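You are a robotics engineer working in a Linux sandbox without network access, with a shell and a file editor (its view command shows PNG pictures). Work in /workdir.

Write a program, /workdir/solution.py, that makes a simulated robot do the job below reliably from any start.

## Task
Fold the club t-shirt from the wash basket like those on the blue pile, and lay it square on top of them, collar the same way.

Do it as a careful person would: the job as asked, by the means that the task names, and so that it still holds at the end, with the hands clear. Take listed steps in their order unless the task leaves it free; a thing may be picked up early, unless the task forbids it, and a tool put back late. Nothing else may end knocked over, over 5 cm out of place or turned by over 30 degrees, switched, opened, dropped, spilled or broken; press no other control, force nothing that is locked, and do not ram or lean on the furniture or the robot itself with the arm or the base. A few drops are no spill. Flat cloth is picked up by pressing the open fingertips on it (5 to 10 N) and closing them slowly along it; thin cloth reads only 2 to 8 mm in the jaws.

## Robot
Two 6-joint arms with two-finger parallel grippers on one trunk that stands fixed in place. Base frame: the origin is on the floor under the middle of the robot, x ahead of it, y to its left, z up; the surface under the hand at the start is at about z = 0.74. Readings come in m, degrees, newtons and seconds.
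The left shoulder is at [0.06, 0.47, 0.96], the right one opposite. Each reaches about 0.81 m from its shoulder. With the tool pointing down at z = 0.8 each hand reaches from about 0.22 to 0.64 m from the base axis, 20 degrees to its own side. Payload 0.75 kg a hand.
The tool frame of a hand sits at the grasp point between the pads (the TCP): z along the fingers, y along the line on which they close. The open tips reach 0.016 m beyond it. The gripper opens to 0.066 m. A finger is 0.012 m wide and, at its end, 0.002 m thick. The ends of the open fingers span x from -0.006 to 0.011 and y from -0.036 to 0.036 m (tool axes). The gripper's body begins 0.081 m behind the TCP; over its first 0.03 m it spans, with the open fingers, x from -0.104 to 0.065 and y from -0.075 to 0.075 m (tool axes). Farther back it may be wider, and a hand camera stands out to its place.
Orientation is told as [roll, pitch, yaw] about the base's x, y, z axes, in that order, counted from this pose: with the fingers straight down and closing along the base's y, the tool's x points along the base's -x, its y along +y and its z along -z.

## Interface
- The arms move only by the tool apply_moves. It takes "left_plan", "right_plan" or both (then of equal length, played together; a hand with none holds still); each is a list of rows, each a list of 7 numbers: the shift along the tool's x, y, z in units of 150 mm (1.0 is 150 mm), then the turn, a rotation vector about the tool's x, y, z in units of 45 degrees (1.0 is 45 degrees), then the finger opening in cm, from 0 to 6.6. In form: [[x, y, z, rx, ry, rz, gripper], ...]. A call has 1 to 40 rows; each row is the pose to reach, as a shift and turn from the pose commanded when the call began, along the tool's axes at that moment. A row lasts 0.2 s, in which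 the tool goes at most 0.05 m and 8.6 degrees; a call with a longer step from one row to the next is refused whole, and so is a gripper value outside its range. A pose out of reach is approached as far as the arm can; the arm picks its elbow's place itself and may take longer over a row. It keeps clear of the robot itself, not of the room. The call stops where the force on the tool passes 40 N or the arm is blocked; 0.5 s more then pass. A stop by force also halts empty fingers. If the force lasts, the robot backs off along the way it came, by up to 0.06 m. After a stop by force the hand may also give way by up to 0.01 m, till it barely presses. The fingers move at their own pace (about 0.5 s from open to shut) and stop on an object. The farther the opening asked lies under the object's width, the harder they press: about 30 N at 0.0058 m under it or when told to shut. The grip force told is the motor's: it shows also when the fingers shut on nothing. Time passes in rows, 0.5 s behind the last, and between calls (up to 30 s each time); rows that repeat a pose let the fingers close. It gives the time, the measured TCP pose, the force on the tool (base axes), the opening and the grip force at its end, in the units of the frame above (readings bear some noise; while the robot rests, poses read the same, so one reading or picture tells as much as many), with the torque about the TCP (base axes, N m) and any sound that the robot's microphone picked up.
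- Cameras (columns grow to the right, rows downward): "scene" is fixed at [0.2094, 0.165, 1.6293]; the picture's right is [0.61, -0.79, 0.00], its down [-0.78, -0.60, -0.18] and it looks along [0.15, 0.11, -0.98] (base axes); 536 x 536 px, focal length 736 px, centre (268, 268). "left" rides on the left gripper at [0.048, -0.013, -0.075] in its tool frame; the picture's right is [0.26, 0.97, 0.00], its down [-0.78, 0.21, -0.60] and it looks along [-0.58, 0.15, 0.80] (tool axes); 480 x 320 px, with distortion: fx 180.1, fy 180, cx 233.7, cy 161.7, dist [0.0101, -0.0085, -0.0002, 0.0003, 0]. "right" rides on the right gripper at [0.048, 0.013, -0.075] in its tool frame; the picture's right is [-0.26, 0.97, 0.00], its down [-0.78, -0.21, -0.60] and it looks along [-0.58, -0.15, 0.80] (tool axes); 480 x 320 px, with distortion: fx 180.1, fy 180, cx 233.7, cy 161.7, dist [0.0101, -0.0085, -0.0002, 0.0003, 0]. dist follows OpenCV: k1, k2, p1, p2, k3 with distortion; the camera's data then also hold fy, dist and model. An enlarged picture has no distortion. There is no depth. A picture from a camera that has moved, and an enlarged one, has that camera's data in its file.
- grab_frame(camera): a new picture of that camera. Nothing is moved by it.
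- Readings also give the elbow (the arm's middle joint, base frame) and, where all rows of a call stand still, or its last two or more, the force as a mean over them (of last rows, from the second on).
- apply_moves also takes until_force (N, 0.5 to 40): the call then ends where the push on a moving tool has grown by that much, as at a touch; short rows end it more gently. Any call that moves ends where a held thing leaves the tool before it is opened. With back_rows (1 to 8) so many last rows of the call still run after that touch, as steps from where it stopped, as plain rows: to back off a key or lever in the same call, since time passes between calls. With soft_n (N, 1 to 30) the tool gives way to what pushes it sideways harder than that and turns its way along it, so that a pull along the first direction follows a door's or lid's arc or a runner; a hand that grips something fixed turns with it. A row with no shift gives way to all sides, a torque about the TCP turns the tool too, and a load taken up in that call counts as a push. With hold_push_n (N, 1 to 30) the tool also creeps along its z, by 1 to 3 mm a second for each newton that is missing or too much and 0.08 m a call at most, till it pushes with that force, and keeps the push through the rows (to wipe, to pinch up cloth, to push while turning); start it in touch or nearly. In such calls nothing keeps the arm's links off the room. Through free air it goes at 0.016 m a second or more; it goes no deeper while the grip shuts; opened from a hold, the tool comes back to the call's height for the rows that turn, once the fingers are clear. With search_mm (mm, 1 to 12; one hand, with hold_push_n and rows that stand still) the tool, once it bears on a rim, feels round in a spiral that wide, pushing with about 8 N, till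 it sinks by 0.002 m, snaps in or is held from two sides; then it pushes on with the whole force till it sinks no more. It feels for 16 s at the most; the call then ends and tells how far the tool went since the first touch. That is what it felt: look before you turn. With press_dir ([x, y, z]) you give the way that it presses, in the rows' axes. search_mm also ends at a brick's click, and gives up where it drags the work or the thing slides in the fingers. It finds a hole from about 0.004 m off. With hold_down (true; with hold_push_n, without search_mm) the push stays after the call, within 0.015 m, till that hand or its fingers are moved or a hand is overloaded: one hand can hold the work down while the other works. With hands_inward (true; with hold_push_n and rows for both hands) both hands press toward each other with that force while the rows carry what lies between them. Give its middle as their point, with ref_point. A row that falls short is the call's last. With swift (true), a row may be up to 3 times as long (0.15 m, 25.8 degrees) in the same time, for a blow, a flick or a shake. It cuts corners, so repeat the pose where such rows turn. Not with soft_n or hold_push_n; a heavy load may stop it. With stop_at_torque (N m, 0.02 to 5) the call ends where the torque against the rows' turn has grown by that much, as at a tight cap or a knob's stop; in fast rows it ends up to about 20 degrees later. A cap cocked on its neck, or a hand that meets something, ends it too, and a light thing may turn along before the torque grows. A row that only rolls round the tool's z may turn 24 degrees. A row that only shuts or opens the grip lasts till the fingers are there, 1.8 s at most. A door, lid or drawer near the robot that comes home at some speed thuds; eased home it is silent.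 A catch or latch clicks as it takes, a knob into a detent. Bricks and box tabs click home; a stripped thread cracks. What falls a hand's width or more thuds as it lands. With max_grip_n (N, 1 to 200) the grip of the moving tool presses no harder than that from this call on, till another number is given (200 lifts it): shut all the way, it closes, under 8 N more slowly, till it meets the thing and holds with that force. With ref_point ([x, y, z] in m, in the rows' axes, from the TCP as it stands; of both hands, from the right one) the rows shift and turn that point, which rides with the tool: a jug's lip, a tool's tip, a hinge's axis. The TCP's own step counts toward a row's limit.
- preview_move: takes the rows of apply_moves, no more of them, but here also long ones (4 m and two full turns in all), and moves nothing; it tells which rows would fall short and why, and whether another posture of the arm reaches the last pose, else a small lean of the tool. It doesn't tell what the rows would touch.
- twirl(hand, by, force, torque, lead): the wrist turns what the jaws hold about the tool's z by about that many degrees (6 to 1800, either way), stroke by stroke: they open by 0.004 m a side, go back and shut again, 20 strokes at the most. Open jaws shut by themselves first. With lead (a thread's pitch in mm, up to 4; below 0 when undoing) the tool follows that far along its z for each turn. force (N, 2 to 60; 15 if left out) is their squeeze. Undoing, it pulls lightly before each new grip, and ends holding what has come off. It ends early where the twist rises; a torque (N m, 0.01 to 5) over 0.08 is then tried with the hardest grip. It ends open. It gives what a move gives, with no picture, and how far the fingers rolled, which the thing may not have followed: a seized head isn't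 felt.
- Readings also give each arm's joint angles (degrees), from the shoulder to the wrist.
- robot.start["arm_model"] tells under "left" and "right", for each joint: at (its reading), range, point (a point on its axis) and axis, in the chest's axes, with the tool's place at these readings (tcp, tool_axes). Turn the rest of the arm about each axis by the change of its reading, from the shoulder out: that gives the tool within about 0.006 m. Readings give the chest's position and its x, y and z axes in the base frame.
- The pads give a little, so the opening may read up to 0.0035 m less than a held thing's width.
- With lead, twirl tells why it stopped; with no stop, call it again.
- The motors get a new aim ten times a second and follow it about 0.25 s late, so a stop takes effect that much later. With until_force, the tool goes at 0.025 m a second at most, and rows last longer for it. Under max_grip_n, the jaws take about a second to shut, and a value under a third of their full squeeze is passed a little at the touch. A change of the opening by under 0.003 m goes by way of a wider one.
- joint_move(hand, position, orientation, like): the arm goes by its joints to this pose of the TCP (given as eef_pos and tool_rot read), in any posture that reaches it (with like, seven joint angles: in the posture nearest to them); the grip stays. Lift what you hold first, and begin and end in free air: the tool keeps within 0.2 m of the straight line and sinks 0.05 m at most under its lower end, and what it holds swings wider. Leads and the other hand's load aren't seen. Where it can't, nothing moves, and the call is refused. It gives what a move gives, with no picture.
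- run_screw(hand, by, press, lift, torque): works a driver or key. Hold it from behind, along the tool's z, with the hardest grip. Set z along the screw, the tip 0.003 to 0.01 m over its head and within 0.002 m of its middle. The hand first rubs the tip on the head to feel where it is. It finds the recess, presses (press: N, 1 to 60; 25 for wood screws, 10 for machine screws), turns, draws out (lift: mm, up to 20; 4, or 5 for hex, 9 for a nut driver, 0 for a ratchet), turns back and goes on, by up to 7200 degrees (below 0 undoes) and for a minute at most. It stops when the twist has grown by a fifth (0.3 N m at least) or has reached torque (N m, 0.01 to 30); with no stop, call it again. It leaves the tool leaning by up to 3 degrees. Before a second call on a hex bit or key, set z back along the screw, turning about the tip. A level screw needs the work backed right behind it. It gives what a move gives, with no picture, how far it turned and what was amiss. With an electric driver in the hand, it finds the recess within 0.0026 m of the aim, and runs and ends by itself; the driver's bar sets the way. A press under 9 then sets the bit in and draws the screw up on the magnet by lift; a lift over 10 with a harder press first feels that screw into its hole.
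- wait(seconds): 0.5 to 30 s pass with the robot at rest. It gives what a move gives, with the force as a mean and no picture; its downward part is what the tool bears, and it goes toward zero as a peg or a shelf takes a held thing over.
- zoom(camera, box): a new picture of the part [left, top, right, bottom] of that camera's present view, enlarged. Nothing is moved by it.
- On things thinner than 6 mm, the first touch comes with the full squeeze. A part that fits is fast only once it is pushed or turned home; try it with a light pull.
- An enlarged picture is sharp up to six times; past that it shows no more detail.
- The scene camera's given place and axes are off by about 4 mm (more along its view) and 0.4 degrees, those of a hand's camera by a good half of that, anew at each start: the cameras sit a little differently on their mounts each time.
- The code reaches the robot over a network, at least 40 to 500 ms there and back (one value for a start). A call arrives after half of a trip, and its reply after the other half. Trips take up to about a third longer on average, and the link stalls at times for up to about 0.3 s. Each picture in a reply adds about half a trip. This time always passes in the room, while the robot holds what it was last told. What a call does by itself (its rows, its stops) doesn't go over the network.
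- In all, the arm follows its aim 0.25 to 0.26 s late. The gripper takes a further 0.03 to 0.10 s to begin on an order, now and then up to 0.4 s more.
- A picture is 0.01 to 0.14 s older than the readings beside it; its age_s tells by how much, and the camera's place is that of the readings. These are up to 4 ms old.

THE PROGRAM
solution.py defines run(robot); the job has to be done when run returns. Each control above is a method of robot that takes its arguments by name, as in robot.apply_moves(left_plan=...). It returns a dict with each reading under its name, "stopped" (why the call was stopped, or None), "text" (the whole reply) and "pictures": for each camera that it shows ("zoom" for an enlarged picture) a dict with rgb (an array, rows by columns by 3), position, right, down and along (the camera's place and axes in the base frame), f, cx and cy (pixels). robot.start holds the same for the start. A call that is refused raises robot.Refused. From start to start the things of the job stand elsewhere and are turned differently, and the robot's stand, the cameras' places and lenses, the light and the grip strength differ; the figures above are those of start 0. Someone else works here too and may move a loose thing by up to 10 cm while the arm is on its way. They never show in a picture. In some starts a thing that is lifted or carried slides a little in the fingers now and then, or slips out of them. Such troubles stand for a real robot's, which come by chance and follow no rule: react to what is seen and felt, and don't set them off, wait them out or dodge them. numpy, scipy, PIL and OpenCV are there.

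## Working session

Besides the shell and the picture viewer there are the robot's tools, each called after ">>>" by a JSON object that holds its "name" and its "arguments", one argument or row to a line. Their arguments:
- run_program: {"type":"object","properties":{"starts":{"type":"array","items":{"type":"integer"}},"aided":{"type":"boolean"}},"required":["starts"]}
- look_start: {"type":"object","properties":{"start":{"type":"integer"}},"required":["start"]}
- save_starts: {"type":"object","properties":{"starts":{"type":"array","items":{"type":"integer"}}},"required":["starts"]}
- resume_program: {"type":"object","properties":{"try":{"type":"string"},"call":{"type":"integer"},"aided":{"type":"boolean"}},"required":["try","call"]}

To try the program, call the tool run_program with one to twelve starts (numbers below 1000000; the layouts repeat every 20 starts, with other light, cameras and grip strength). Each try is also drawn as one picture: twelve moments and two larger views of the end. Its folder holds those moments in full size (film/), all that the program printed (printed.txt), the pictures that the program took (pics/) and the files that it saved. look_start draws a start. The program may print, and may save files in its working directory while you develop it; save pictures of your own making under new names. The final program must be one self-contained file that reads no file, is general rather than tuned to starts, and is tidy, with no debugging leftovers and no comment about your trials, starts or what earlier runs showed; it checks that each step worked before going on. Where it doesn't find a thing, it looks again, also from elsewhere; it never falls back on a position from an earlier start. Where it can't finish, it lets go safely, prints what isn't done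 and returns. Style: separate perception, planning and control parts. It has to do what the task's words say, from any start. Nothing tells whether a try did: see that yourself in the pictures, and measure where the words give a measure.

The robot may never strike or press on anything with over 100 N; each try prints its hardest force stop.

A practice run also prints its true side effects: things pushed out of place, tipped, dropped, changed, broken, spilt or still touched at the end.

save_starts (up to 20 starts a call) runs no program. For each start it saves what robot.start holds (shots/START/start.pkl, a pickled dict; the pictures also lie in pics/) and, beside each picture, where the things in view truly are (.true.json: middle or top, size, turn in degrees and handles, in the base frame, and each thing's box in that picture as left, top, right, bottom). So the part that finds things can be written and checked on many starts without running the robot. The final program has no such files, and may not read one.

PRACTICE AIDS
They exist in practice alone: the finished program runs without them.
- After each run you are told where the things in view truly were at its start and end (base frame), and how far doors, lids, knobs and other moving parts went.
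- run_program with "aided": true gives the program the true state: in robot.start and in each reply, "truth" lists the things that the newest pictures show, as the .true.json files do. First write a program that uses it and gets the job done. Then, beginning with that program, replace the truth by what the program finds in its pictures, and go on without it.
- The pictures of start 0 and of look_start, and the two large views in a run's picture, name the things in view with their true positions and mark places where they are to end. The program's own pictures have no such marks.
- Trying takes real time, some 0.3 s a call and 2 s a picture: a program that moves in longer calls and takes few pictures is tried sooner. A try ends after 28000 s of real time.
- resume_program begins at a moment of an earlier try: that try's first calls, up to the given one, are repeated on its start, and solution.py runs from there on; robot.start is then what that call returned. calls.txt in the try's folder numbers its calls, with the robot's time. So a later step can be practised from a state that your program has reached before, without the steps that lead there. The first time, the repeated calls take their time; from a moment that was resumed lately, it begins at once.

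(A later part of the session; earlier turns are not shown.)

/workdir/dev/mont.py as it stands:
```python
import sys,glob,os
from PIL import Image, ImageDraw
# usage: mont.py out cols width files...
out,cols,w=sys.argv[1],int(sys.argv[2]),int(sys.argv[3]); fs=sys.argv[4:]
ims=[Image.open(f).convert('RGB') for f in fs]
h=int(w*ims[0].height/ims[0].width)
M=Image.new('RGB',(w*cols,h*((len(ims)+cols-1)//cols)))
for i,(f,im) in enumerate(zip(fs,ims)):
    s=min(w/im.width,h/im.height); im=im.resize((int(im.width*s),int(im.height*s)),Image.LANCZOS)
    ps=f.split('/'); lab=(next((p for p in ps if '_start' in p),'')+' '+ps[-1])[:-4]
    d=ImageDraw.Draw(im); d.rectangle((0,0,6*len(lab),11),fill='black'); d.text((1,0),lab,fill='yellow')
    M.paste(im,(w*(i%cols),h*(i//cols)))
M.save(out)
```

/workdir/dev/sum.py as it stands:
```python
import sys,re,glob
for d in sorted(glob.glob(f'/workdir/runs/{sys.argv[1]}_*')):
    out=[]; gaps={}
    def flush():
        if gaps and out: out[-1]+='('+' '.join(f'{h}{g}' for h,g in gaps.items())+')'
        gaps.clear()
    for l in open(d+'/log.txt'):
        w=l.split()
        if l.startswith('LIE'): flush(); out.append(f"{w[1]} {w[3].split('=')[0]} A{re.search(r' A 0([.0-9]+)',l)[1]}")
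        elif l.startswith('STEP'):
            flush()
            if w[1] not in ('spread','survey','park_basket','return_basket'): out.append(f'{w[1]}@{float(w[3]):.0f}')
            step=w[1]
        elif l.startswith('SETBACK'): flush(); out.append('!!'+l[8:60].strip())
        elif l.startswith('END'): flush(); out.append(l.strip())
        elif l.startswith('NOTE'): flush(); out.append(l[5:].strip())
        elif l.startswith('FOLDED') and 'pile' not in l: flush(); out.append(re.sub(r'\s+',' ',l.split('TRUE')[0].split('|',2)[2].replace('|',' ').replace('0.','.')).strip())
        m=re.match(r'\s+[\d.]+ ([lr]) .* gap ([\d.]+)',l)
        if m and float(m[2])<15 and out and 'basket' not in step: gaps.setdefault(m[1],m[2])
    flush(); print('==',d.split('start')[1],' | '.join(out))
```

```bash
cd /workdir; python3 dev/sum.py 056; for s in 202 203 204 208; do echo == $s; sed -n '/STEP stack/,$p' runs/056_start$s/log.txt | grep -E "STEP|follow|NOTE|FOLDED|register" | cut -c1-210; done
```

```text
== 202 DRAG -0.28 A.038(r6.7) | ENDS 0.19 A.052(r4.1 l8.1) | SIDE+1 0.88 A.081(r0.0 l3.7) | !!a pinch came up empty(l3.7 r0.0) | SIDE+1 0.90 A.084(r1.9 l5.2) | DRAG 0.39 A.093(r2.2) | ENDS 0.41 A.063(r3.0 l6.7) | SIDE-1 0.86 A.099(r1.9 l3.3) | SIDE+1 1.04 A.122(r3.0 l3.7) | FOLD 1.08 A.132(r3.0 l4.1) | fold_across@285 | L .435 W .174 b .003 d .003 em [0 7] 4 wr .0 | fine(l6.7 r5.2) | fold_across@308 | L .350 W .174 b .005 d .007 em [-4 7] 4 wr .0 | fine(l7.0 r3.3) | fold_across@330 | L .224 W .186 b .008 d .012 em [-7 0] 5 wr .2 | not square 0.8 | stack@367 | rel [-73 386] -0.1 | stack@384 | inspect@395 | L .214 W .165 b .002 d .009 em [5 4] 0 wr .0 | wrong width 0.8 | END 396.9 []
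== 203 DRAG -0.33 A.045(r6.2) | ENDS 0.32 A.056(r3.7 l4.0) | SIDE+1 0.99 A.088(r3.1 l3.4) | FOLD 0.93 A.116(r4.0 l3.7) | fold_across@182 | L .449 W .185 b .007 d .021 em [-12 5] 17 wr 1.2 | askew 2.4 | SIDE+1 0.59 A.081(r3.1 l1.9) | FOLD 0.96 A.104(r3.4 l2.8) | fold_across@237 | L .435 W .180 b .006 d .019 em [-7 -1] 2 wr .0 | fine(l4.0 r7.7) | fold_across@261 | L .362 W .183 b .006 d .018 em [-11 2] 5 wr .0 | fine(l4.0 r4.3) | fold_across@284 | L .227 W .199 b .003 d .006 em [-15 -2] 8 wr .0 | wrong width 1.2, askew 1.1 | stack@326 | rel [ -9 371] -1.2 | stack@343 | inspect@355 | L .229 W .168 b .004 d .008 em [-10 3] -1 wr .2 | fine | END 357.6 []
== 204 !!the shirt is not in sight | DRAG -0.35 A.037 | !!the shirt is not where it was seen | !!the shirt is not in sight | !!the shirt is not in sight | !!the shirt is not in sight | !!the shirt is not in sight | !!the shirt is not in sight | DRAG -0.37 A.037 | !!the shirt is not where it was seen | DRAG -0.35 A.036(r7.8) | ENDS 0.19 A.045(r4.1 l4.6) | ENDS 0.93 A.096(r4.1 l2.0) | SIDE+1 0.62 A.081(r2.9 l3.2) | FOLD 1.01 A.125(r3.8 l3.2) | fold_across@272 | L .432 W .164 b .006 d .008 em [2 8] 7 wr 1.8 | wrong width 0.8, askew 1.0, wrinkled 0.9(l5.2 r4.9) | fold_across@292 | L .362 W .166 b .008 d .013 em [-3 10] 7 wr 1.6 | askew 1.1, wrinkled 0.8(l3.8 r6.7) | fold_across@316 | L .225 W .167 b .016 d .007 em [-1 12] 3 wr .0 | collar off the middle 0.8, sticking out 1.2 | stack@359 | rel [-16 270] -3.6 | stack@377 | inspect@390 | L .216 W .168 b .003 d .010 em [3 3] 1 wr .0 | fine | END 391.9 []
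== 207 !!the shirt is not in sight | !!the shirt is not in sight | !!the shirt is not in sight | !!the shirt is not in sight | !!the shirt is not in sight | !!the shirt is not in sight | !!the shirt is not in sight | !!the shirt is not in sight | !!the shirt is not in sight | END 108.0 the shirt is not folded on the pile
== 208 DRAG -0.31 A.046(r4.2) | ENDS 0.37 A.056(r2.6 l3.8) | SIDE+1 0.64 A.073(r2.9 l6.1) | FOLD 0.91 A.113(r3.5 l3.5) | fold_across@166 | L .436 W .171 b .009 d .009 em [-5 10] 7 wr .2 | askew 1.0(l5.4 r3.8) | fold_across@186 | L .357 W .172 b .013 d .013 em [-8 13] 7 wr .0 | collar off the middle 0.8, askew 0.9, sticking out 1.0(l6.4 r5.4) | fold_across@208 | L .231 W .176 b .005 d .006 em [-7 16] 5 wr .6 | collar off the middle 1.0 | stack@259 | rel [-25 246] 0.5 | stack@276 | inspect@287 | L .218 W .173 b .002 d .011 em [2 1] 1 wr .0 | fine | END 288.9 []
== 210 DRAG -0.22 A.032(r5.2) | SIDE+1 0.59 A.064(r3.3 l8.1) | DRAG 0.33 A.056(r5.9) | DRAG 0.01 A.045(r3.0) | ENDS 0.34 A.061(r3.3 l4.8) | SIDE-1 0.66 A.097(r2.6 l3.0) | DRAG 0.38 A.107(r3.0) | ENDS 0.38 A.056(r3.3 l3.0) | SIDE+1 0.66 A.077(r0.0 l2.2) | !!a pinch came up empty(l2.2 r0.0) | SIDE+1 0.65 A.077(r0.0 l1.9) | !!a pinch came up empty(l1.9 r0.0) | DRAG 0.66 A.077(r0.0) | !!a pinch came up empty(r0.0) | DRAG 0.65 A.077(r0.0) | !!a pinch came up empty(r0.0) | DRAG 0.66 A.077(r3.7) | DRAG -0.13 A.191(r7.0) | DRAG 0.12 A.185(r8.5) | DRAG 0.05 A.181(r4.4) | !!the shirt is out of reach | DRAG 0.03 A.171(r3.7) | END 500.0 the shirt is not folded on the pile
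== 202
STEP stack at 367.3
register [-1.8  2.6 -1.6] {'near': (140, 0.001, 0.002), 'far': (113, -0.0, 0.002), 'right': (94, -0.0, 0.001)} [ 0.002  0.003 -0.002]
follow Place(xy=array([ 0.352, -0.504]), yaw=0.5306467666300705) [-0.015  0.019] 8.2 0.53
follow Place(xy=array([ 0.429, -0.891]), yaw=0.4579792747589977) [ 0.    -0.006] -2.4 0.9
follow Place(xy=array([ 0.357, -0.498]), yaw=0.2664401641841039) [-0.019  0.035] 14.7 0.51
follow Place(xy=array([ 0.432, -0.883]), yaw=0.3519672785620571) [ 0.002 -0.002] -0.9 0.92
NOTE rel [-73 386] -0.1
STEP stack at 383.9
register [-3.3  3.4  0.3] {'near': (164, -0.0, 0.001), 'far': (208, -0.0, 0.002), 'right': (111, -0.0, 0.001)} [ 0.002  0.001 -0.003]
register [-2.3 -5.1  1.9] {'left': (136, -0.0, 0.001), 'far': (161, -0.0, 0.002)} [-0.001 -0.005 -0.004]
register [-3.9  0.5  0.1] {'near': (170, -0.0, 0.001), 'left': (45, -0.0, 0.002), 'far': (184, -0.0, 0.001)} [ 0.001 -0.002 -0.002]
register [-3.8  2.8  0.1] {'near': (157, -0.0, 0.001), 'left': (36, -0.0, 0.0), 'far': (236, -0.0, 0.001)} [ 0.001  0.    -0.002]
register [-3.9 -2.5  0.9] {'near': (133, -0.0, 0.001), 'left': (123, 0.0, 0.001)} [ 0.  0. -0.]
STEP inspect at 394.9
register [-2.8  3.3 -0.2] {'near': (165, -0.0, 0.001), 'far': (180, -0.001, 0.002), 'right': (103, -0.0, 0.0)} [ 0.002 -0.    -0.003]
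FOLDED |top [ 0.425 -0.882] 0.9|L 0.214 W 0.165 b 0.002 d 0.009|em [5 4] 0 wr 0.0 TRUE [[0.7, -0.825, 0.743], [0.713, -0.893, 0.744], [0.702, -0.813, 0.747], [0.75, -0.883, 0.741]] neck [0.789, -0.841, 0.742] t
NOTE wrong width 0.8
== 203
STEP stack at 325.7
register [-2.4 -2.5  0.2] {'near': (161, 0.0, 0.0), 'far': (94, -0.0, 0.001), 'right': (103, 0.0, 0.0)} [-0.003  0.     0.006]
follow Place(xy=array([ 0.371, -0.474]), yaw=-0.2839658525217601) [-0.012  0.025] 8.0 0.56
follow Place(xy=array([ 0.386, -0.845]), yaw=0.96091619265394) [ 0.001 -0.002] -0.8 0.9
follow Place(xy=array([ 0.366, -0.483]), yaw=0.3048580741912872) [-0.011  0.025] 8.3 0.59
follow Place(xy=array([ 0.384, -0.854]), yaw=1.478279941607724) [0.002 0.   ] -0.0 0.93
NOTE rel [ -9 371] -1.2
STEP stack at 342.8
register [-1.9 -2.7 -1.2] {'near': (151, -0.0, 0.001), 'far': (88, -0.0, 0.001), 'right': (102, -0.0, 0.001)} [-0.004 -0.001  0.006]
register [ 3.  -0.9 -3. ] {'near': (93, 0.0, 0.001), 'left': (130, 0.0, 0.001), 'far': (176, -0.0, 0.001)} [-0.014 -0.001  0.008]
register [ 1. -3.  0.] {'near': (82, 0.0, 0.001), 'far': (135, -0.0, 0.001)} [-0.003  0.     0.012]
register [-0.9 -2.8 -1.2] {'near': (157, 0.0, 0.001), 'far': (114, -0.0, 0.001)} [-0.003  0.     0.01 ]
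register [ 2.3 -1.8 -1.2] {'near': (115, -0.0, 0.002), 'left': (112, 0.0, 0.001)} [-0.  0. -0.]
STEP inspect at 355.2
register [-1.9 -2.7 -1.2] {'near': (151, -0.0, 0.001), 'far': (87, 0.0, 0.001), 'right': (92, 0.0, 0.001)} [-0.004 -0.001  0.006]
FOLDED |top [ 0.389 -0.838] 1.6|L 0.229 W 0.168 b 0.004 d 0.008|em [-10   3] -1 wr 0.2 TRUE [[0.527, -0.767, 0.744], [0.533, -0.796, 0.744], [0.644, -0.774, 0.746], [0.63, -0.828, 0.741]] neck [0.729, -0.827, 0
NOTE fine
== 204
STEP stack at 359.0
register [ 4.3 -3.2  1.5] {'near': (156, -0.0, 0.0), 'far': (118, 0.0, 0.001)} [ 0.001  0.    -0.001]
follow Place(xy=array([ 0.373, -0.502]), yaw=-2.892732540886499) [-0.01   0.009] 3.6 0.76
follow Place(xy=array([ 0.395, -0.773]), yaw=1.2156723011653128) [0.001 0.   ] 0.4 0.9
follow Place(xy=array([ 0.374, -0.502]), yaw=-2.5879993986926024) [-0.008  0.007] 2.9 0.78
follow Place(xy=array([ 0.395, -0.772]), yaw=0.996198141140809) [0.002 0.   ] 0.1 0.93
NOTE rel [-16 270] -3.6
STEP stack at 376.7
register [ 4.4 -3.3  1.5] {'near': (160, -0.0, 0.0), 'far': (117, 0.0, 0.001)} [ 0.001  0.    -0.002]
register [1.4 2.6 1. ] {'near': (189, 0.0, 0.0), 'left': (109, 0.0, 0.001), 'far': (112, -0.0, 0.001)} [-0.009 -0.     0.007]
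register [ 4.4 -0.6  1.4] {'near': (117, 0.0, 0.001), 'far': (136, 0.0, 0.001)} [-0.     0.     0.001]
register [ 4.4 -3.1  1.4] {'near': (166, 0.0, 0.0), 'far': (115, 0.0, 0.001)} [ 0.001  0.    -0.002]
register [3.1 2.1 1.2] {'near': (144, -0.0, 0.002), 'left': (131, 0.0, 0.001)} [ 0.003  0.    -0.   ]
STEP inspect at 389.5
register [ 4.3 -3.1  1.5] {'near': (160, 0.0, 0.0), 'far': (117, 0.0, 0.001)} [ 0.001  0.    -0.002]
FOLDED |top [ 0.389 -0.766] 0.9|L 0.216 W 0.168 b 0.003 d 0.010|em [3 3] 1 wr 0.0 TRUE [[0.626, -0.809, 0.76], [0.611, -0.859, 0.746], [0.669, -0.725, 0.747], [0.651, -0.849, 0.741]] neck [0.73, -0.756, 0.742] 
NOTE fine
== 208
STEP stack at 259.2
register [-0.3 -0.2  0.1] {'near': (137, 0.0, 0.001), 'left': (36, 0.001, 0.001), 'far': (190, -0.0, 0.001), 'right': (129, -0.0, 0.001)} [-0.003  0.001  0.002]
follow Place(xy=array([ 0.355, -0.39 ]), yaw=2.0026326623523403) [-0.013  0.005] 0.9 0.65
follow Place(xy=array([ 0.383, -0.637]), yaw=0.8712461835941951) [ 0.001 -0.004] -1.3 0.9
follow Place(xy=array([ 0.355, -0.389]), yaw=1.4423516511578782) [-0.012  0.006] 1.1 0.67
follow Place(xy=array([ 0.384, -0.634]), yaw=0.9380694605488316) [0.001 0.   ] -0.1 0.93
NOTE rel [-25 246] 0.5
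STEP stack at 275.6
register [-0.4 -0.1 -0. ] {'near': (135, 0.0, 0.001), 'left': (39, 0.001, 0.001), 'far': (196, -0.0, 0.001), 'right': (128, -0.0, 0.001)} [-0.002 -0.     0.001]
register [-0.8 -0.7 -0.3] {'near': (167, 0.0, 0.0), 'left': (124, 0.0, 0.001), 'far': (155, -0.0, 0.002)} [-0.01  -0.002  0.01 ]
register [-0.5 -0.2  0.1] {'near': (112, 0.0, 0.001), 'left': (97, -0.0, 0.002), 'far': (197, -0.0, 0.001)} [-0.003 -0.002  0.003]
register [-0.4 -0.1  0.2] {'near': (132, -0.0, 0.001), 'far': (100, -0.0, 0.001), 'right': (150, 0.0, 0.001)} [-0.003  0.002 -0.001]
register [-0.6 -0.6  0. ] {'near': (123, -0.0, 0.002), 'left': (100, -0.0, 0.001), 'far': (75, -0.0, 0.001)} [-0.001 -0.001  0.002]
STEP inspect at 287.0
register [-0.4 -0.1 -0.1] {'near': (138, 0.0, 0.001), 'left': (36, 0.001, 0.001), 'far': (191, -0.0, 0.001), 'right': (117, -0.0, 0.001)} [-0.002  0.     0.001]
FOLDED |top [ 0.378 -0.633] 0.7|L 0.218 W 0.173 b 0.002 d 0.011|em [2 1] 1 wr 0.0 TRUE [[0.645, -0.625, 0.741], [0.616, -0.709, 0.75], [0.655, -0.585, 0.752], [0.643, -0.693, 0.742]] neck [0.73, -0.614, 0.742] 
NOTE fine
```

```bash
cd /workdir && python3 -W ignore dev/t5.py /tmp/a.png 7 runs/056*/d*_strip.pkl runs/056*/d*_packet.pkl;  python3 dev/mont.py /tmp/b.png 4 330 runs/056*/d*_pair.png runs/056*/d*_top.png; ls runs/056_start207/pics | grep png | head -30 | tr '\n' ' '; head -60 runs/056_start207/log.txt | cut -c1-190
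```

```text
000_left.png 000_right.png 000_scene.png 002_scene.png 004_right.png 005_zoom.png 009_scene.png 016_right.png 018_right.png 020_right.png 023_right.png 025_right.png 027_right.png 030_right.png 032_right.png 034_right.png 037_right.png 039_right.png 041_right.png 044_right.png 046_right.png 048_right.png 051_right.png 053_right.png 055_right.png 058_right.png 060_right.png 062_right.png 065_right.png 067_right.png STEP survey at 0
  2.8 l [0.25 0.6  1.07] e[ 5 -1  2] F[1 0 1] tilt 0 gap 36.0 q[-34 -23 111   0  93  -4] t2
  2.8 r [ 0.311 -0.535  1.466] e[ 5 -1 -5] F[-1  0 -2] tilt 65 gap 66.0 q[-15 -13  32   1  98 162] t2
basket 0.91 Place(xy=array([ 0.424, -0.086]), yaw=-16)
  4.0 r [ 0.287 -0.594  1.466] e[ 2 -2 -2] F[ 0 -1  2] tilt 65 gap 66.0 q[-30 -14  32   2  97 162] t1
register [ 2.1 -3.5  0.8] {'near': (168, 0.0, 0.0), 'far': (117, -0.0, 0.001)} [-0.004  0.     0.008]
FOLDED |pile [ 0.425 -0.883] 1.0|L 0.224 W 0.179 b 0.001 d 0.011|em [0 2] 1 wr 0.0 
Table(near=0.2276061382075709, left=0.08763605634120128)
STEP park_basket at 4.0
  8.5 r [ 0.315 -0.055  0.912] e[ 1  2 -3] F[-1  0  1] tilt 0 gap 50.0 q[ 58  30  75   0  75 -16] t3
  9.5 r [ 0.315 -0.055  0.842] e[ 1  1 -4] F[1 0 0] tilt 0 gap 50.0 q[ 58  35  81   0  65 -16] t1
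basket 0.63 Place(xy=array([ 0.426, -0.087]), yaw=-16)
  12.0 r [ 0.314 -0.056  0.786] e[ 0 -2 -7] F[0 0 2] tilt 0 gap 2.7 q[ 59  40  84  -1  56 -16] t11
  17.4 r [ 0.579 -0.651  0.786] e[-5  4 -6] F[-5  2  4] tilt 0 gap 2.5 q[ -19   52   61    0   68 -109] t26
  19.3 r [ 0.579 -0.651  0.906] e[ -5   4 -26] F[ 1  0 -1] tilt 0 gap 34.5 q[ -19   46   53    0   84 -109] t10
STEP park_basket at 19.3
  23.1 r [ 0.316 -0.51   1.466] e[ 4 -4 -4] F[ 0  1 -2] tilt 65 gap 65.5 q[-12 -13  32   3  98 162] t2
  25.1 r [ 0.109 -0.275  1.459] e[ 0  1 -2] F[ 0 -1 -2] tilt 61 gap 65.5 q[ 77 -19  33  -1 106 142] t1
register [ 2.9  4.6 -0.8] {'near': (161, 0.0, 0.0), 'left': (114, -0.0, 0.001)} [-0.001 -0.    -0.   ]
basket 0.39 Place(xy=array([ 0.683, -0.651]), yaw=-4)
STEP spread at 25.1
  27.2 r [ 0.316 -0.512  1.466] e[ 0  3 -5] F[ 0 -2 -2] tilt 65 gap 65.5 q[ -8 -15  34  -1  97 163] t2
  29.4 r [ 0.109 -0.275  1.459] e[ 2  2 -1] F[0 0 2] tilt 61 gap 65.5 q[ 73 -18  31   3 106 142] t2
register [ 3.1  4.2 -0.6] {'near': (159, -0.0, 0.001), 'left': (115, -0.0, 0.001)} [-0. -0. -0.]
  31.3 r [ 0.309 -0.4    1.466] e[ 3  2 -3] F[ 0  0 -2] tilt 65 gap 65.5 q[ 16 -13  31   0  98 162] t1
register [ 3.  -1.   1.4] {'near': (143, 0.0, 0.001), 'far': (106, -0.0, 0.001)} [-0.004  0.     0.009]
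  32.6 r [ 0.304 -0.556  1.466] e[ 4  0 -4] F[0 0 3] tilt 65 gap 65.5 q[-19 -14  34   0  96 163] t1
  34.5 r [ 0.216 -0.263  1.466] e[ 3  3 -7] F[1 0 4] tilt 65 gap 65.5 q[ 53 -15  36   0  95 163] t1
register [3.7 2.1 0.2] {'near': (150, 0.0, 0.001), 'left': (129, -0.0, 0.001)} [-0.002 -0.    -0.   ]
SETBACK the shirt is not in sight
STEP spread at 34.5
  36.2 r [ 0.316 -0.512  1.466] e[ 4  4 -6] F[ 1 -1  2] tilt 65 gap 65.5 q[ -6 -15  35  -3  96 164] t1
  38.4 r [ 0.109 -0.275  1.459] e[ 0  3 -3] F[-1 -1 -3] tilt 61 gap 65.5 q[ 76 -19  32   0 106 142] t1
register [ 2.8  3.9 -0.6] {'near': (161, 0.0, 0.001), 'left': (112, -0.0, 0.0), 'far': (38, -0.001, 0.001)} [-0.005  0.     0.003]
  40.4 r [ 0.309 -0.4    1.466] e[ 2  3 -3] F[-1  0 -2] tilt 65 gap 65.5 q[ 17 -14  32  -2  98 163] t1
register [ 3.3 -1.   1.3] {'near': (141, 0.0, 0.001), 'far': (104, -0.0, 0.001)} [-0.004  0.     0.009]
  41.8 r [ 0.304 -0.556  1.466] e[ 4  2 -2] F[ 0  0 -3] tilt 65 gap 65.5 q[-18 -14  32   0  98 163] t1
  43.6 r [ 0.216 -0.263  1.466] e[ 3  3 -4] F[0 0 3] tilt 65 gap 65.5 q[ 53 -14  33   0  96 163] t1
register [3.6 1.9 0.3] {'near': (149, 0.0, 0.001), 'left': (128, 0.0, 0.001)} [-0.002 -0.    -0.   ]
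SETBACK the shirt is not in sight
STEP spread at 43.6
  45.5 r [ 0.316 -0.512  1.466] e[ 1  2 -1] F[1 1 2] tilt 65 gap 65.5 q[ -8 -13  31  -1  98 163] t1
  48.0 r [ 0.109 -0.275  1.459] e[ 2  4 -3] F[ 1 -1  1] tilt 61 gap 65.5 q[ 74 -19  32   2 106 142] t2
register [ 2.8  3.3 -0.7] {'near': (160, 0.0, 0.001), 'left': (117, -0.0, 0.001), 'far': (61, -0.0, 0.002)} [-0.006 -0.     0.003]
  50.0 r [ 0.309 -0.4    1.466] e[ 4  2 -5] F[-1  1 -3] tilt 65 gap 65.5 q[ 16 -14  34   0  96 162] t1
register [ 2.9 -1.1  1.5] {'near': (139, 0.0, 0.0), 'far': (105, -0.0, 0.001)} [-0.004 -0.     0.009]
  51.3 r [ 0.304 -0.556  1.466] e[ 5  1 -5] F[1 0 3] tilt 65 gap 65.5 q[-18 -15  34  -1  96 164] t1
  53.3 r [ 0.216 -0.263  1.466] e[ 2  3 -1] F[2 1 2] tilt 65 gap 65.5 q[ 53 -13  30   0  98 163] t1
register [3.6 1.9 0.8] {'near': (150, -0.0, 0.001), 'left': (128, 0.0, 0.001)} [-0.002 -0.    -0.   ]
SETBACK the shirt is not in sight
STEP spread at 53.3
  55.3 r [ 0.316 -0.512  1.466] e[ 3  4 -5] F[-1  0 -2] tilt 65 gap 65.5 q[ -7 -15  34  -2  96 164] t1
  57.4 r [ 0.109 -0.275  1.459] e[ 4 -2 -4] F[1 0 2] tilt 61 gap 65.5 q[ 67 -20  35   8 105 140] t1
register [ 3.3  4.2 -0.8] {'near': (158, 0.0, 0.0), 'left': (115, 0.0, 0.001)} [-0. -0. -0.]
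  59.3 r [ 0.309 -0.4    1.466] e[ 0  2 -2] F[0 0 1] tilt 65 gap 65.5 q[ 16 -15  34   0  96 162] t1
register [ 3.2 -1.   1.4] {'near': (135, 0.0, 0.001), 'far': (103, -0.0, 0.001)} [-0.004  0.     0.009]
  60.7 r [ 0.304 -0.556  1.466] e[ 2  3 -3] F[1 0 3] tilt 65 gap 65.5 q[-18 -14  32  -1  98 163] t1
  62.6 r [ 0.216 -0.263  1.466] e[-1  1 -1] F[ 0  0 -1] tilt 65 gap 65.5 q[ 54 -13  30   0  98 163] t1
register [3.6 1.9 0.3] {'near': (151, 0.0, 0.001), 'left': (128, 0.0, 0.001)} [-0.002 -0.    -0.   ]
SETBACK the shirt is not in sight
```

View /tmp/a.png

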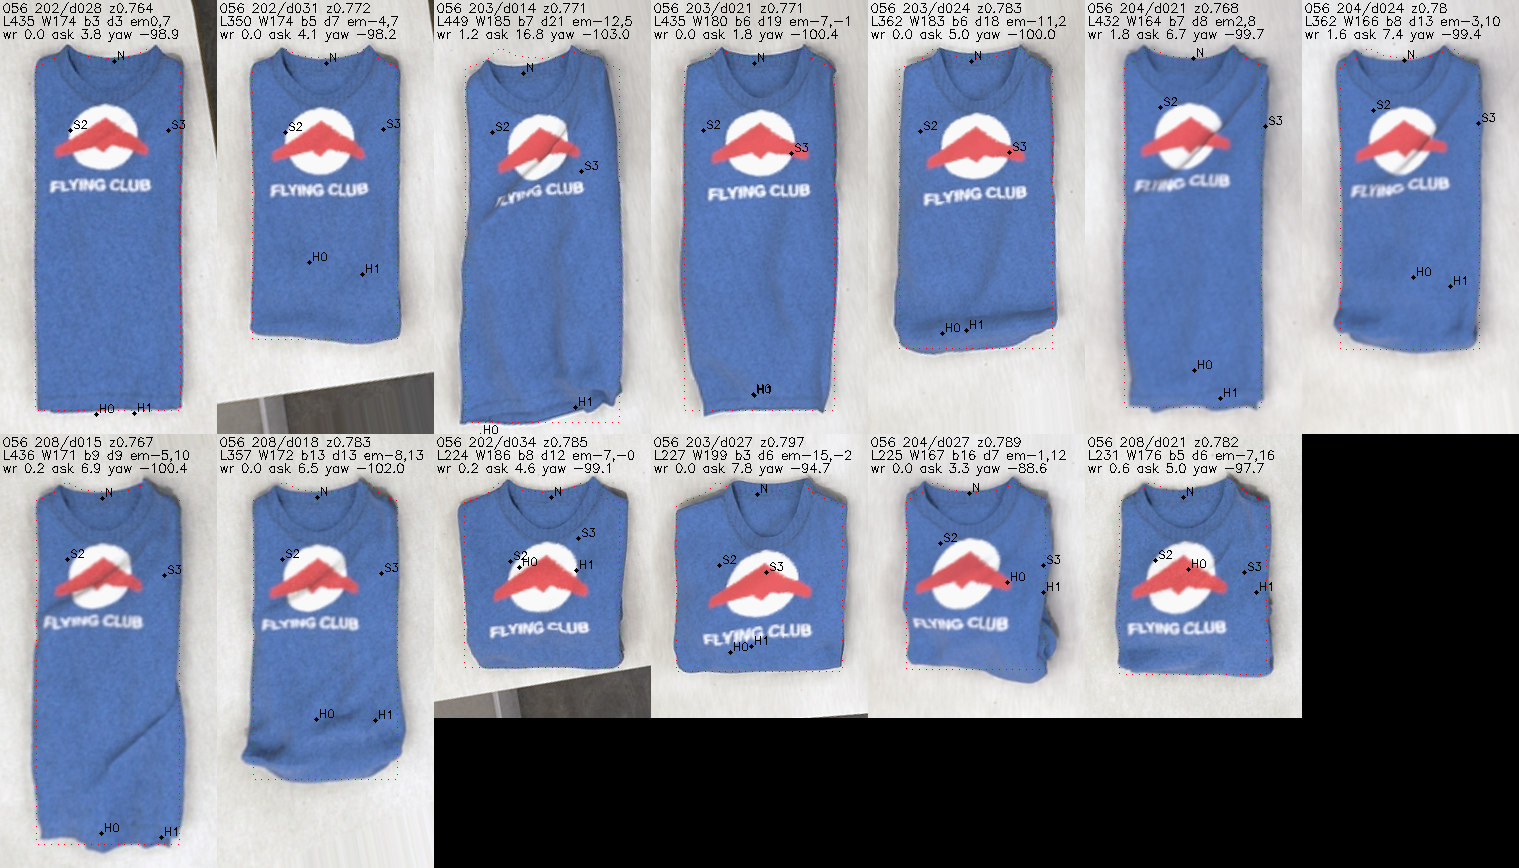

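View /tmp/b.png

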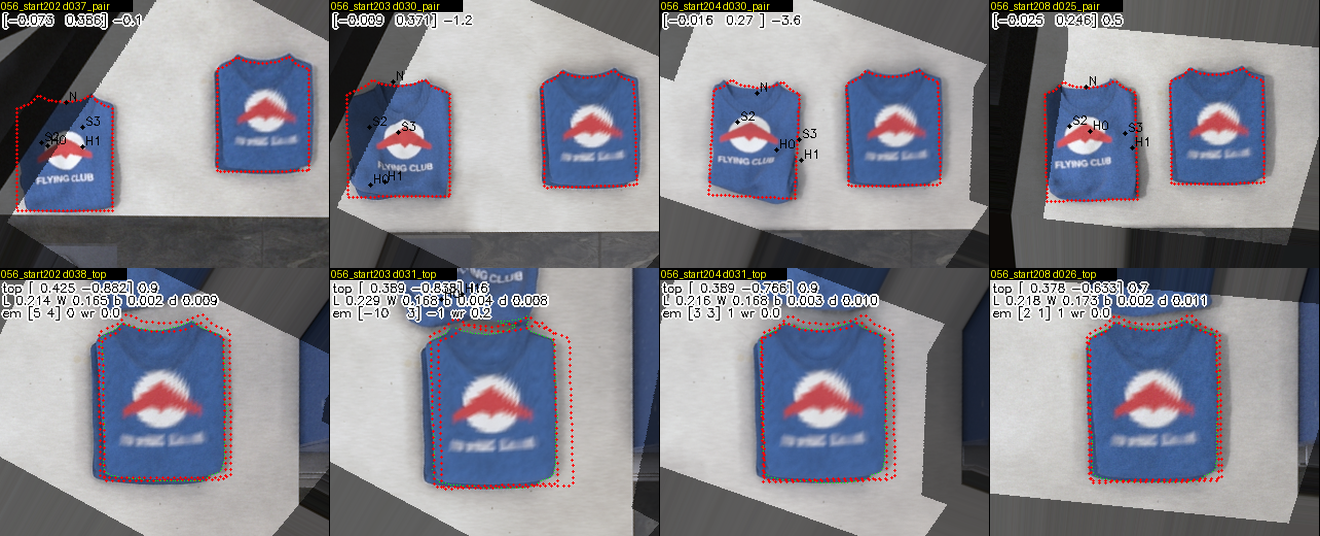

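```bash
cd /workdir && cat dev/t6.py; for s in 202 208 210; do ls runs/056_start$s/pics/*_right.png | tail -7 | tr '\n' ' '; echo; done; python3 dev/mont.py /tmp/b.png 3 480 $(ls runs/056_start202/pics/*_right.png | tail -6 | head -1) $(ls runs/056_start208/pics/*_right.png | tail -6 | head -1) runs/056_start207/pics/0{04,16,18,25,27}_right.png $(ls runs/056_start210/pics/*_zoom.png | tail -3 | head -2)
```

```text
"""t6.py out run:pic ... registered top view of whole table"""
import sys,json,re
sys.argv,args=sys.argv[:1],sys.argv[1:]
__name__='x'; exec(open('/workdir/dev/t3.py').read())
def log(*a): print(*a)
def pic(f):
    d=json.load(open(f[:-4]+'.json')); d['rgb']=cv2.imread(f)[...,::-1]; return d
def table_of(f):
    return Table(*map(float,re.search(r'Table\(near=([\d.]+), left=([\d.]+)',open(f.split('/pics')[0]+'/log.txt').read()).groups()))
if args:
  ims=[]
  for f in args[1:]:
    tab=table_of(f); v=View(pic(f),'right',6.6); b=Place(np.array([tab.near+.465,-.62]),0)
    raw={s:edge_points(v,s,getattr(tab,s)-.15,getattr(tab,s)+.15) for s in TABLE_SIDES}
    im0=cv2.resize(cv2.imread(f)[...,::-1],None,fx=1.5,fy=1.5)
    for s,p in raw.items():
        if len(p):
            for q in v.pixels(p): cv2.circle(im0,tuple(int(x) for x in (q+.5)*1.5),0,(255,0,0),-1)
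    register(v,tab,b)
    ring=Outline.of_polygon(np.array([(tab.near,tab.left),(tab.near,tab.right),(tab.far,tab.right),(tab.far,tab.left)]),.02).points
    im=draw(v,Patch((0.1,-1.2),(0.9999,0.5999),0.0025),None,[ring],h=0); ims.append(np.vstack([im0,im]))
  cv2.imwrite(args[0],np.hstack(ims)[...,::-1])
runs/056_start202/pics/236_right.png runs/056_start202/pics/246_right.png runs/056_start202/pics/248_right.png runs/056_start202/pics/250_right.png runs/056_start202/pics/252_right.png runs/056_start202/pics/255_right.png runs/056_start202/pics/257_right.png 
runs/056_start208/pics/169_right.png runs/056_start208/pics/180_right.png runs/056_start208/pics/182_right.png runs/056_start208/pics/185_right.png runs/056_start208/pics/187_right.png runs/056_start208/pics/189_right.png runs/056_start208/pics/191_right.png 
runs/056_start210/pics/339_right.png runs/056_start210/pics/342_right.png runs/056_start210/pics/344_right.png runs/056_start210/pics/347_right.png runs/056_start210/pics/350_right.png runs/056_start210/pics/353_right.png runs/056_start210/pics/357_right.png 
```

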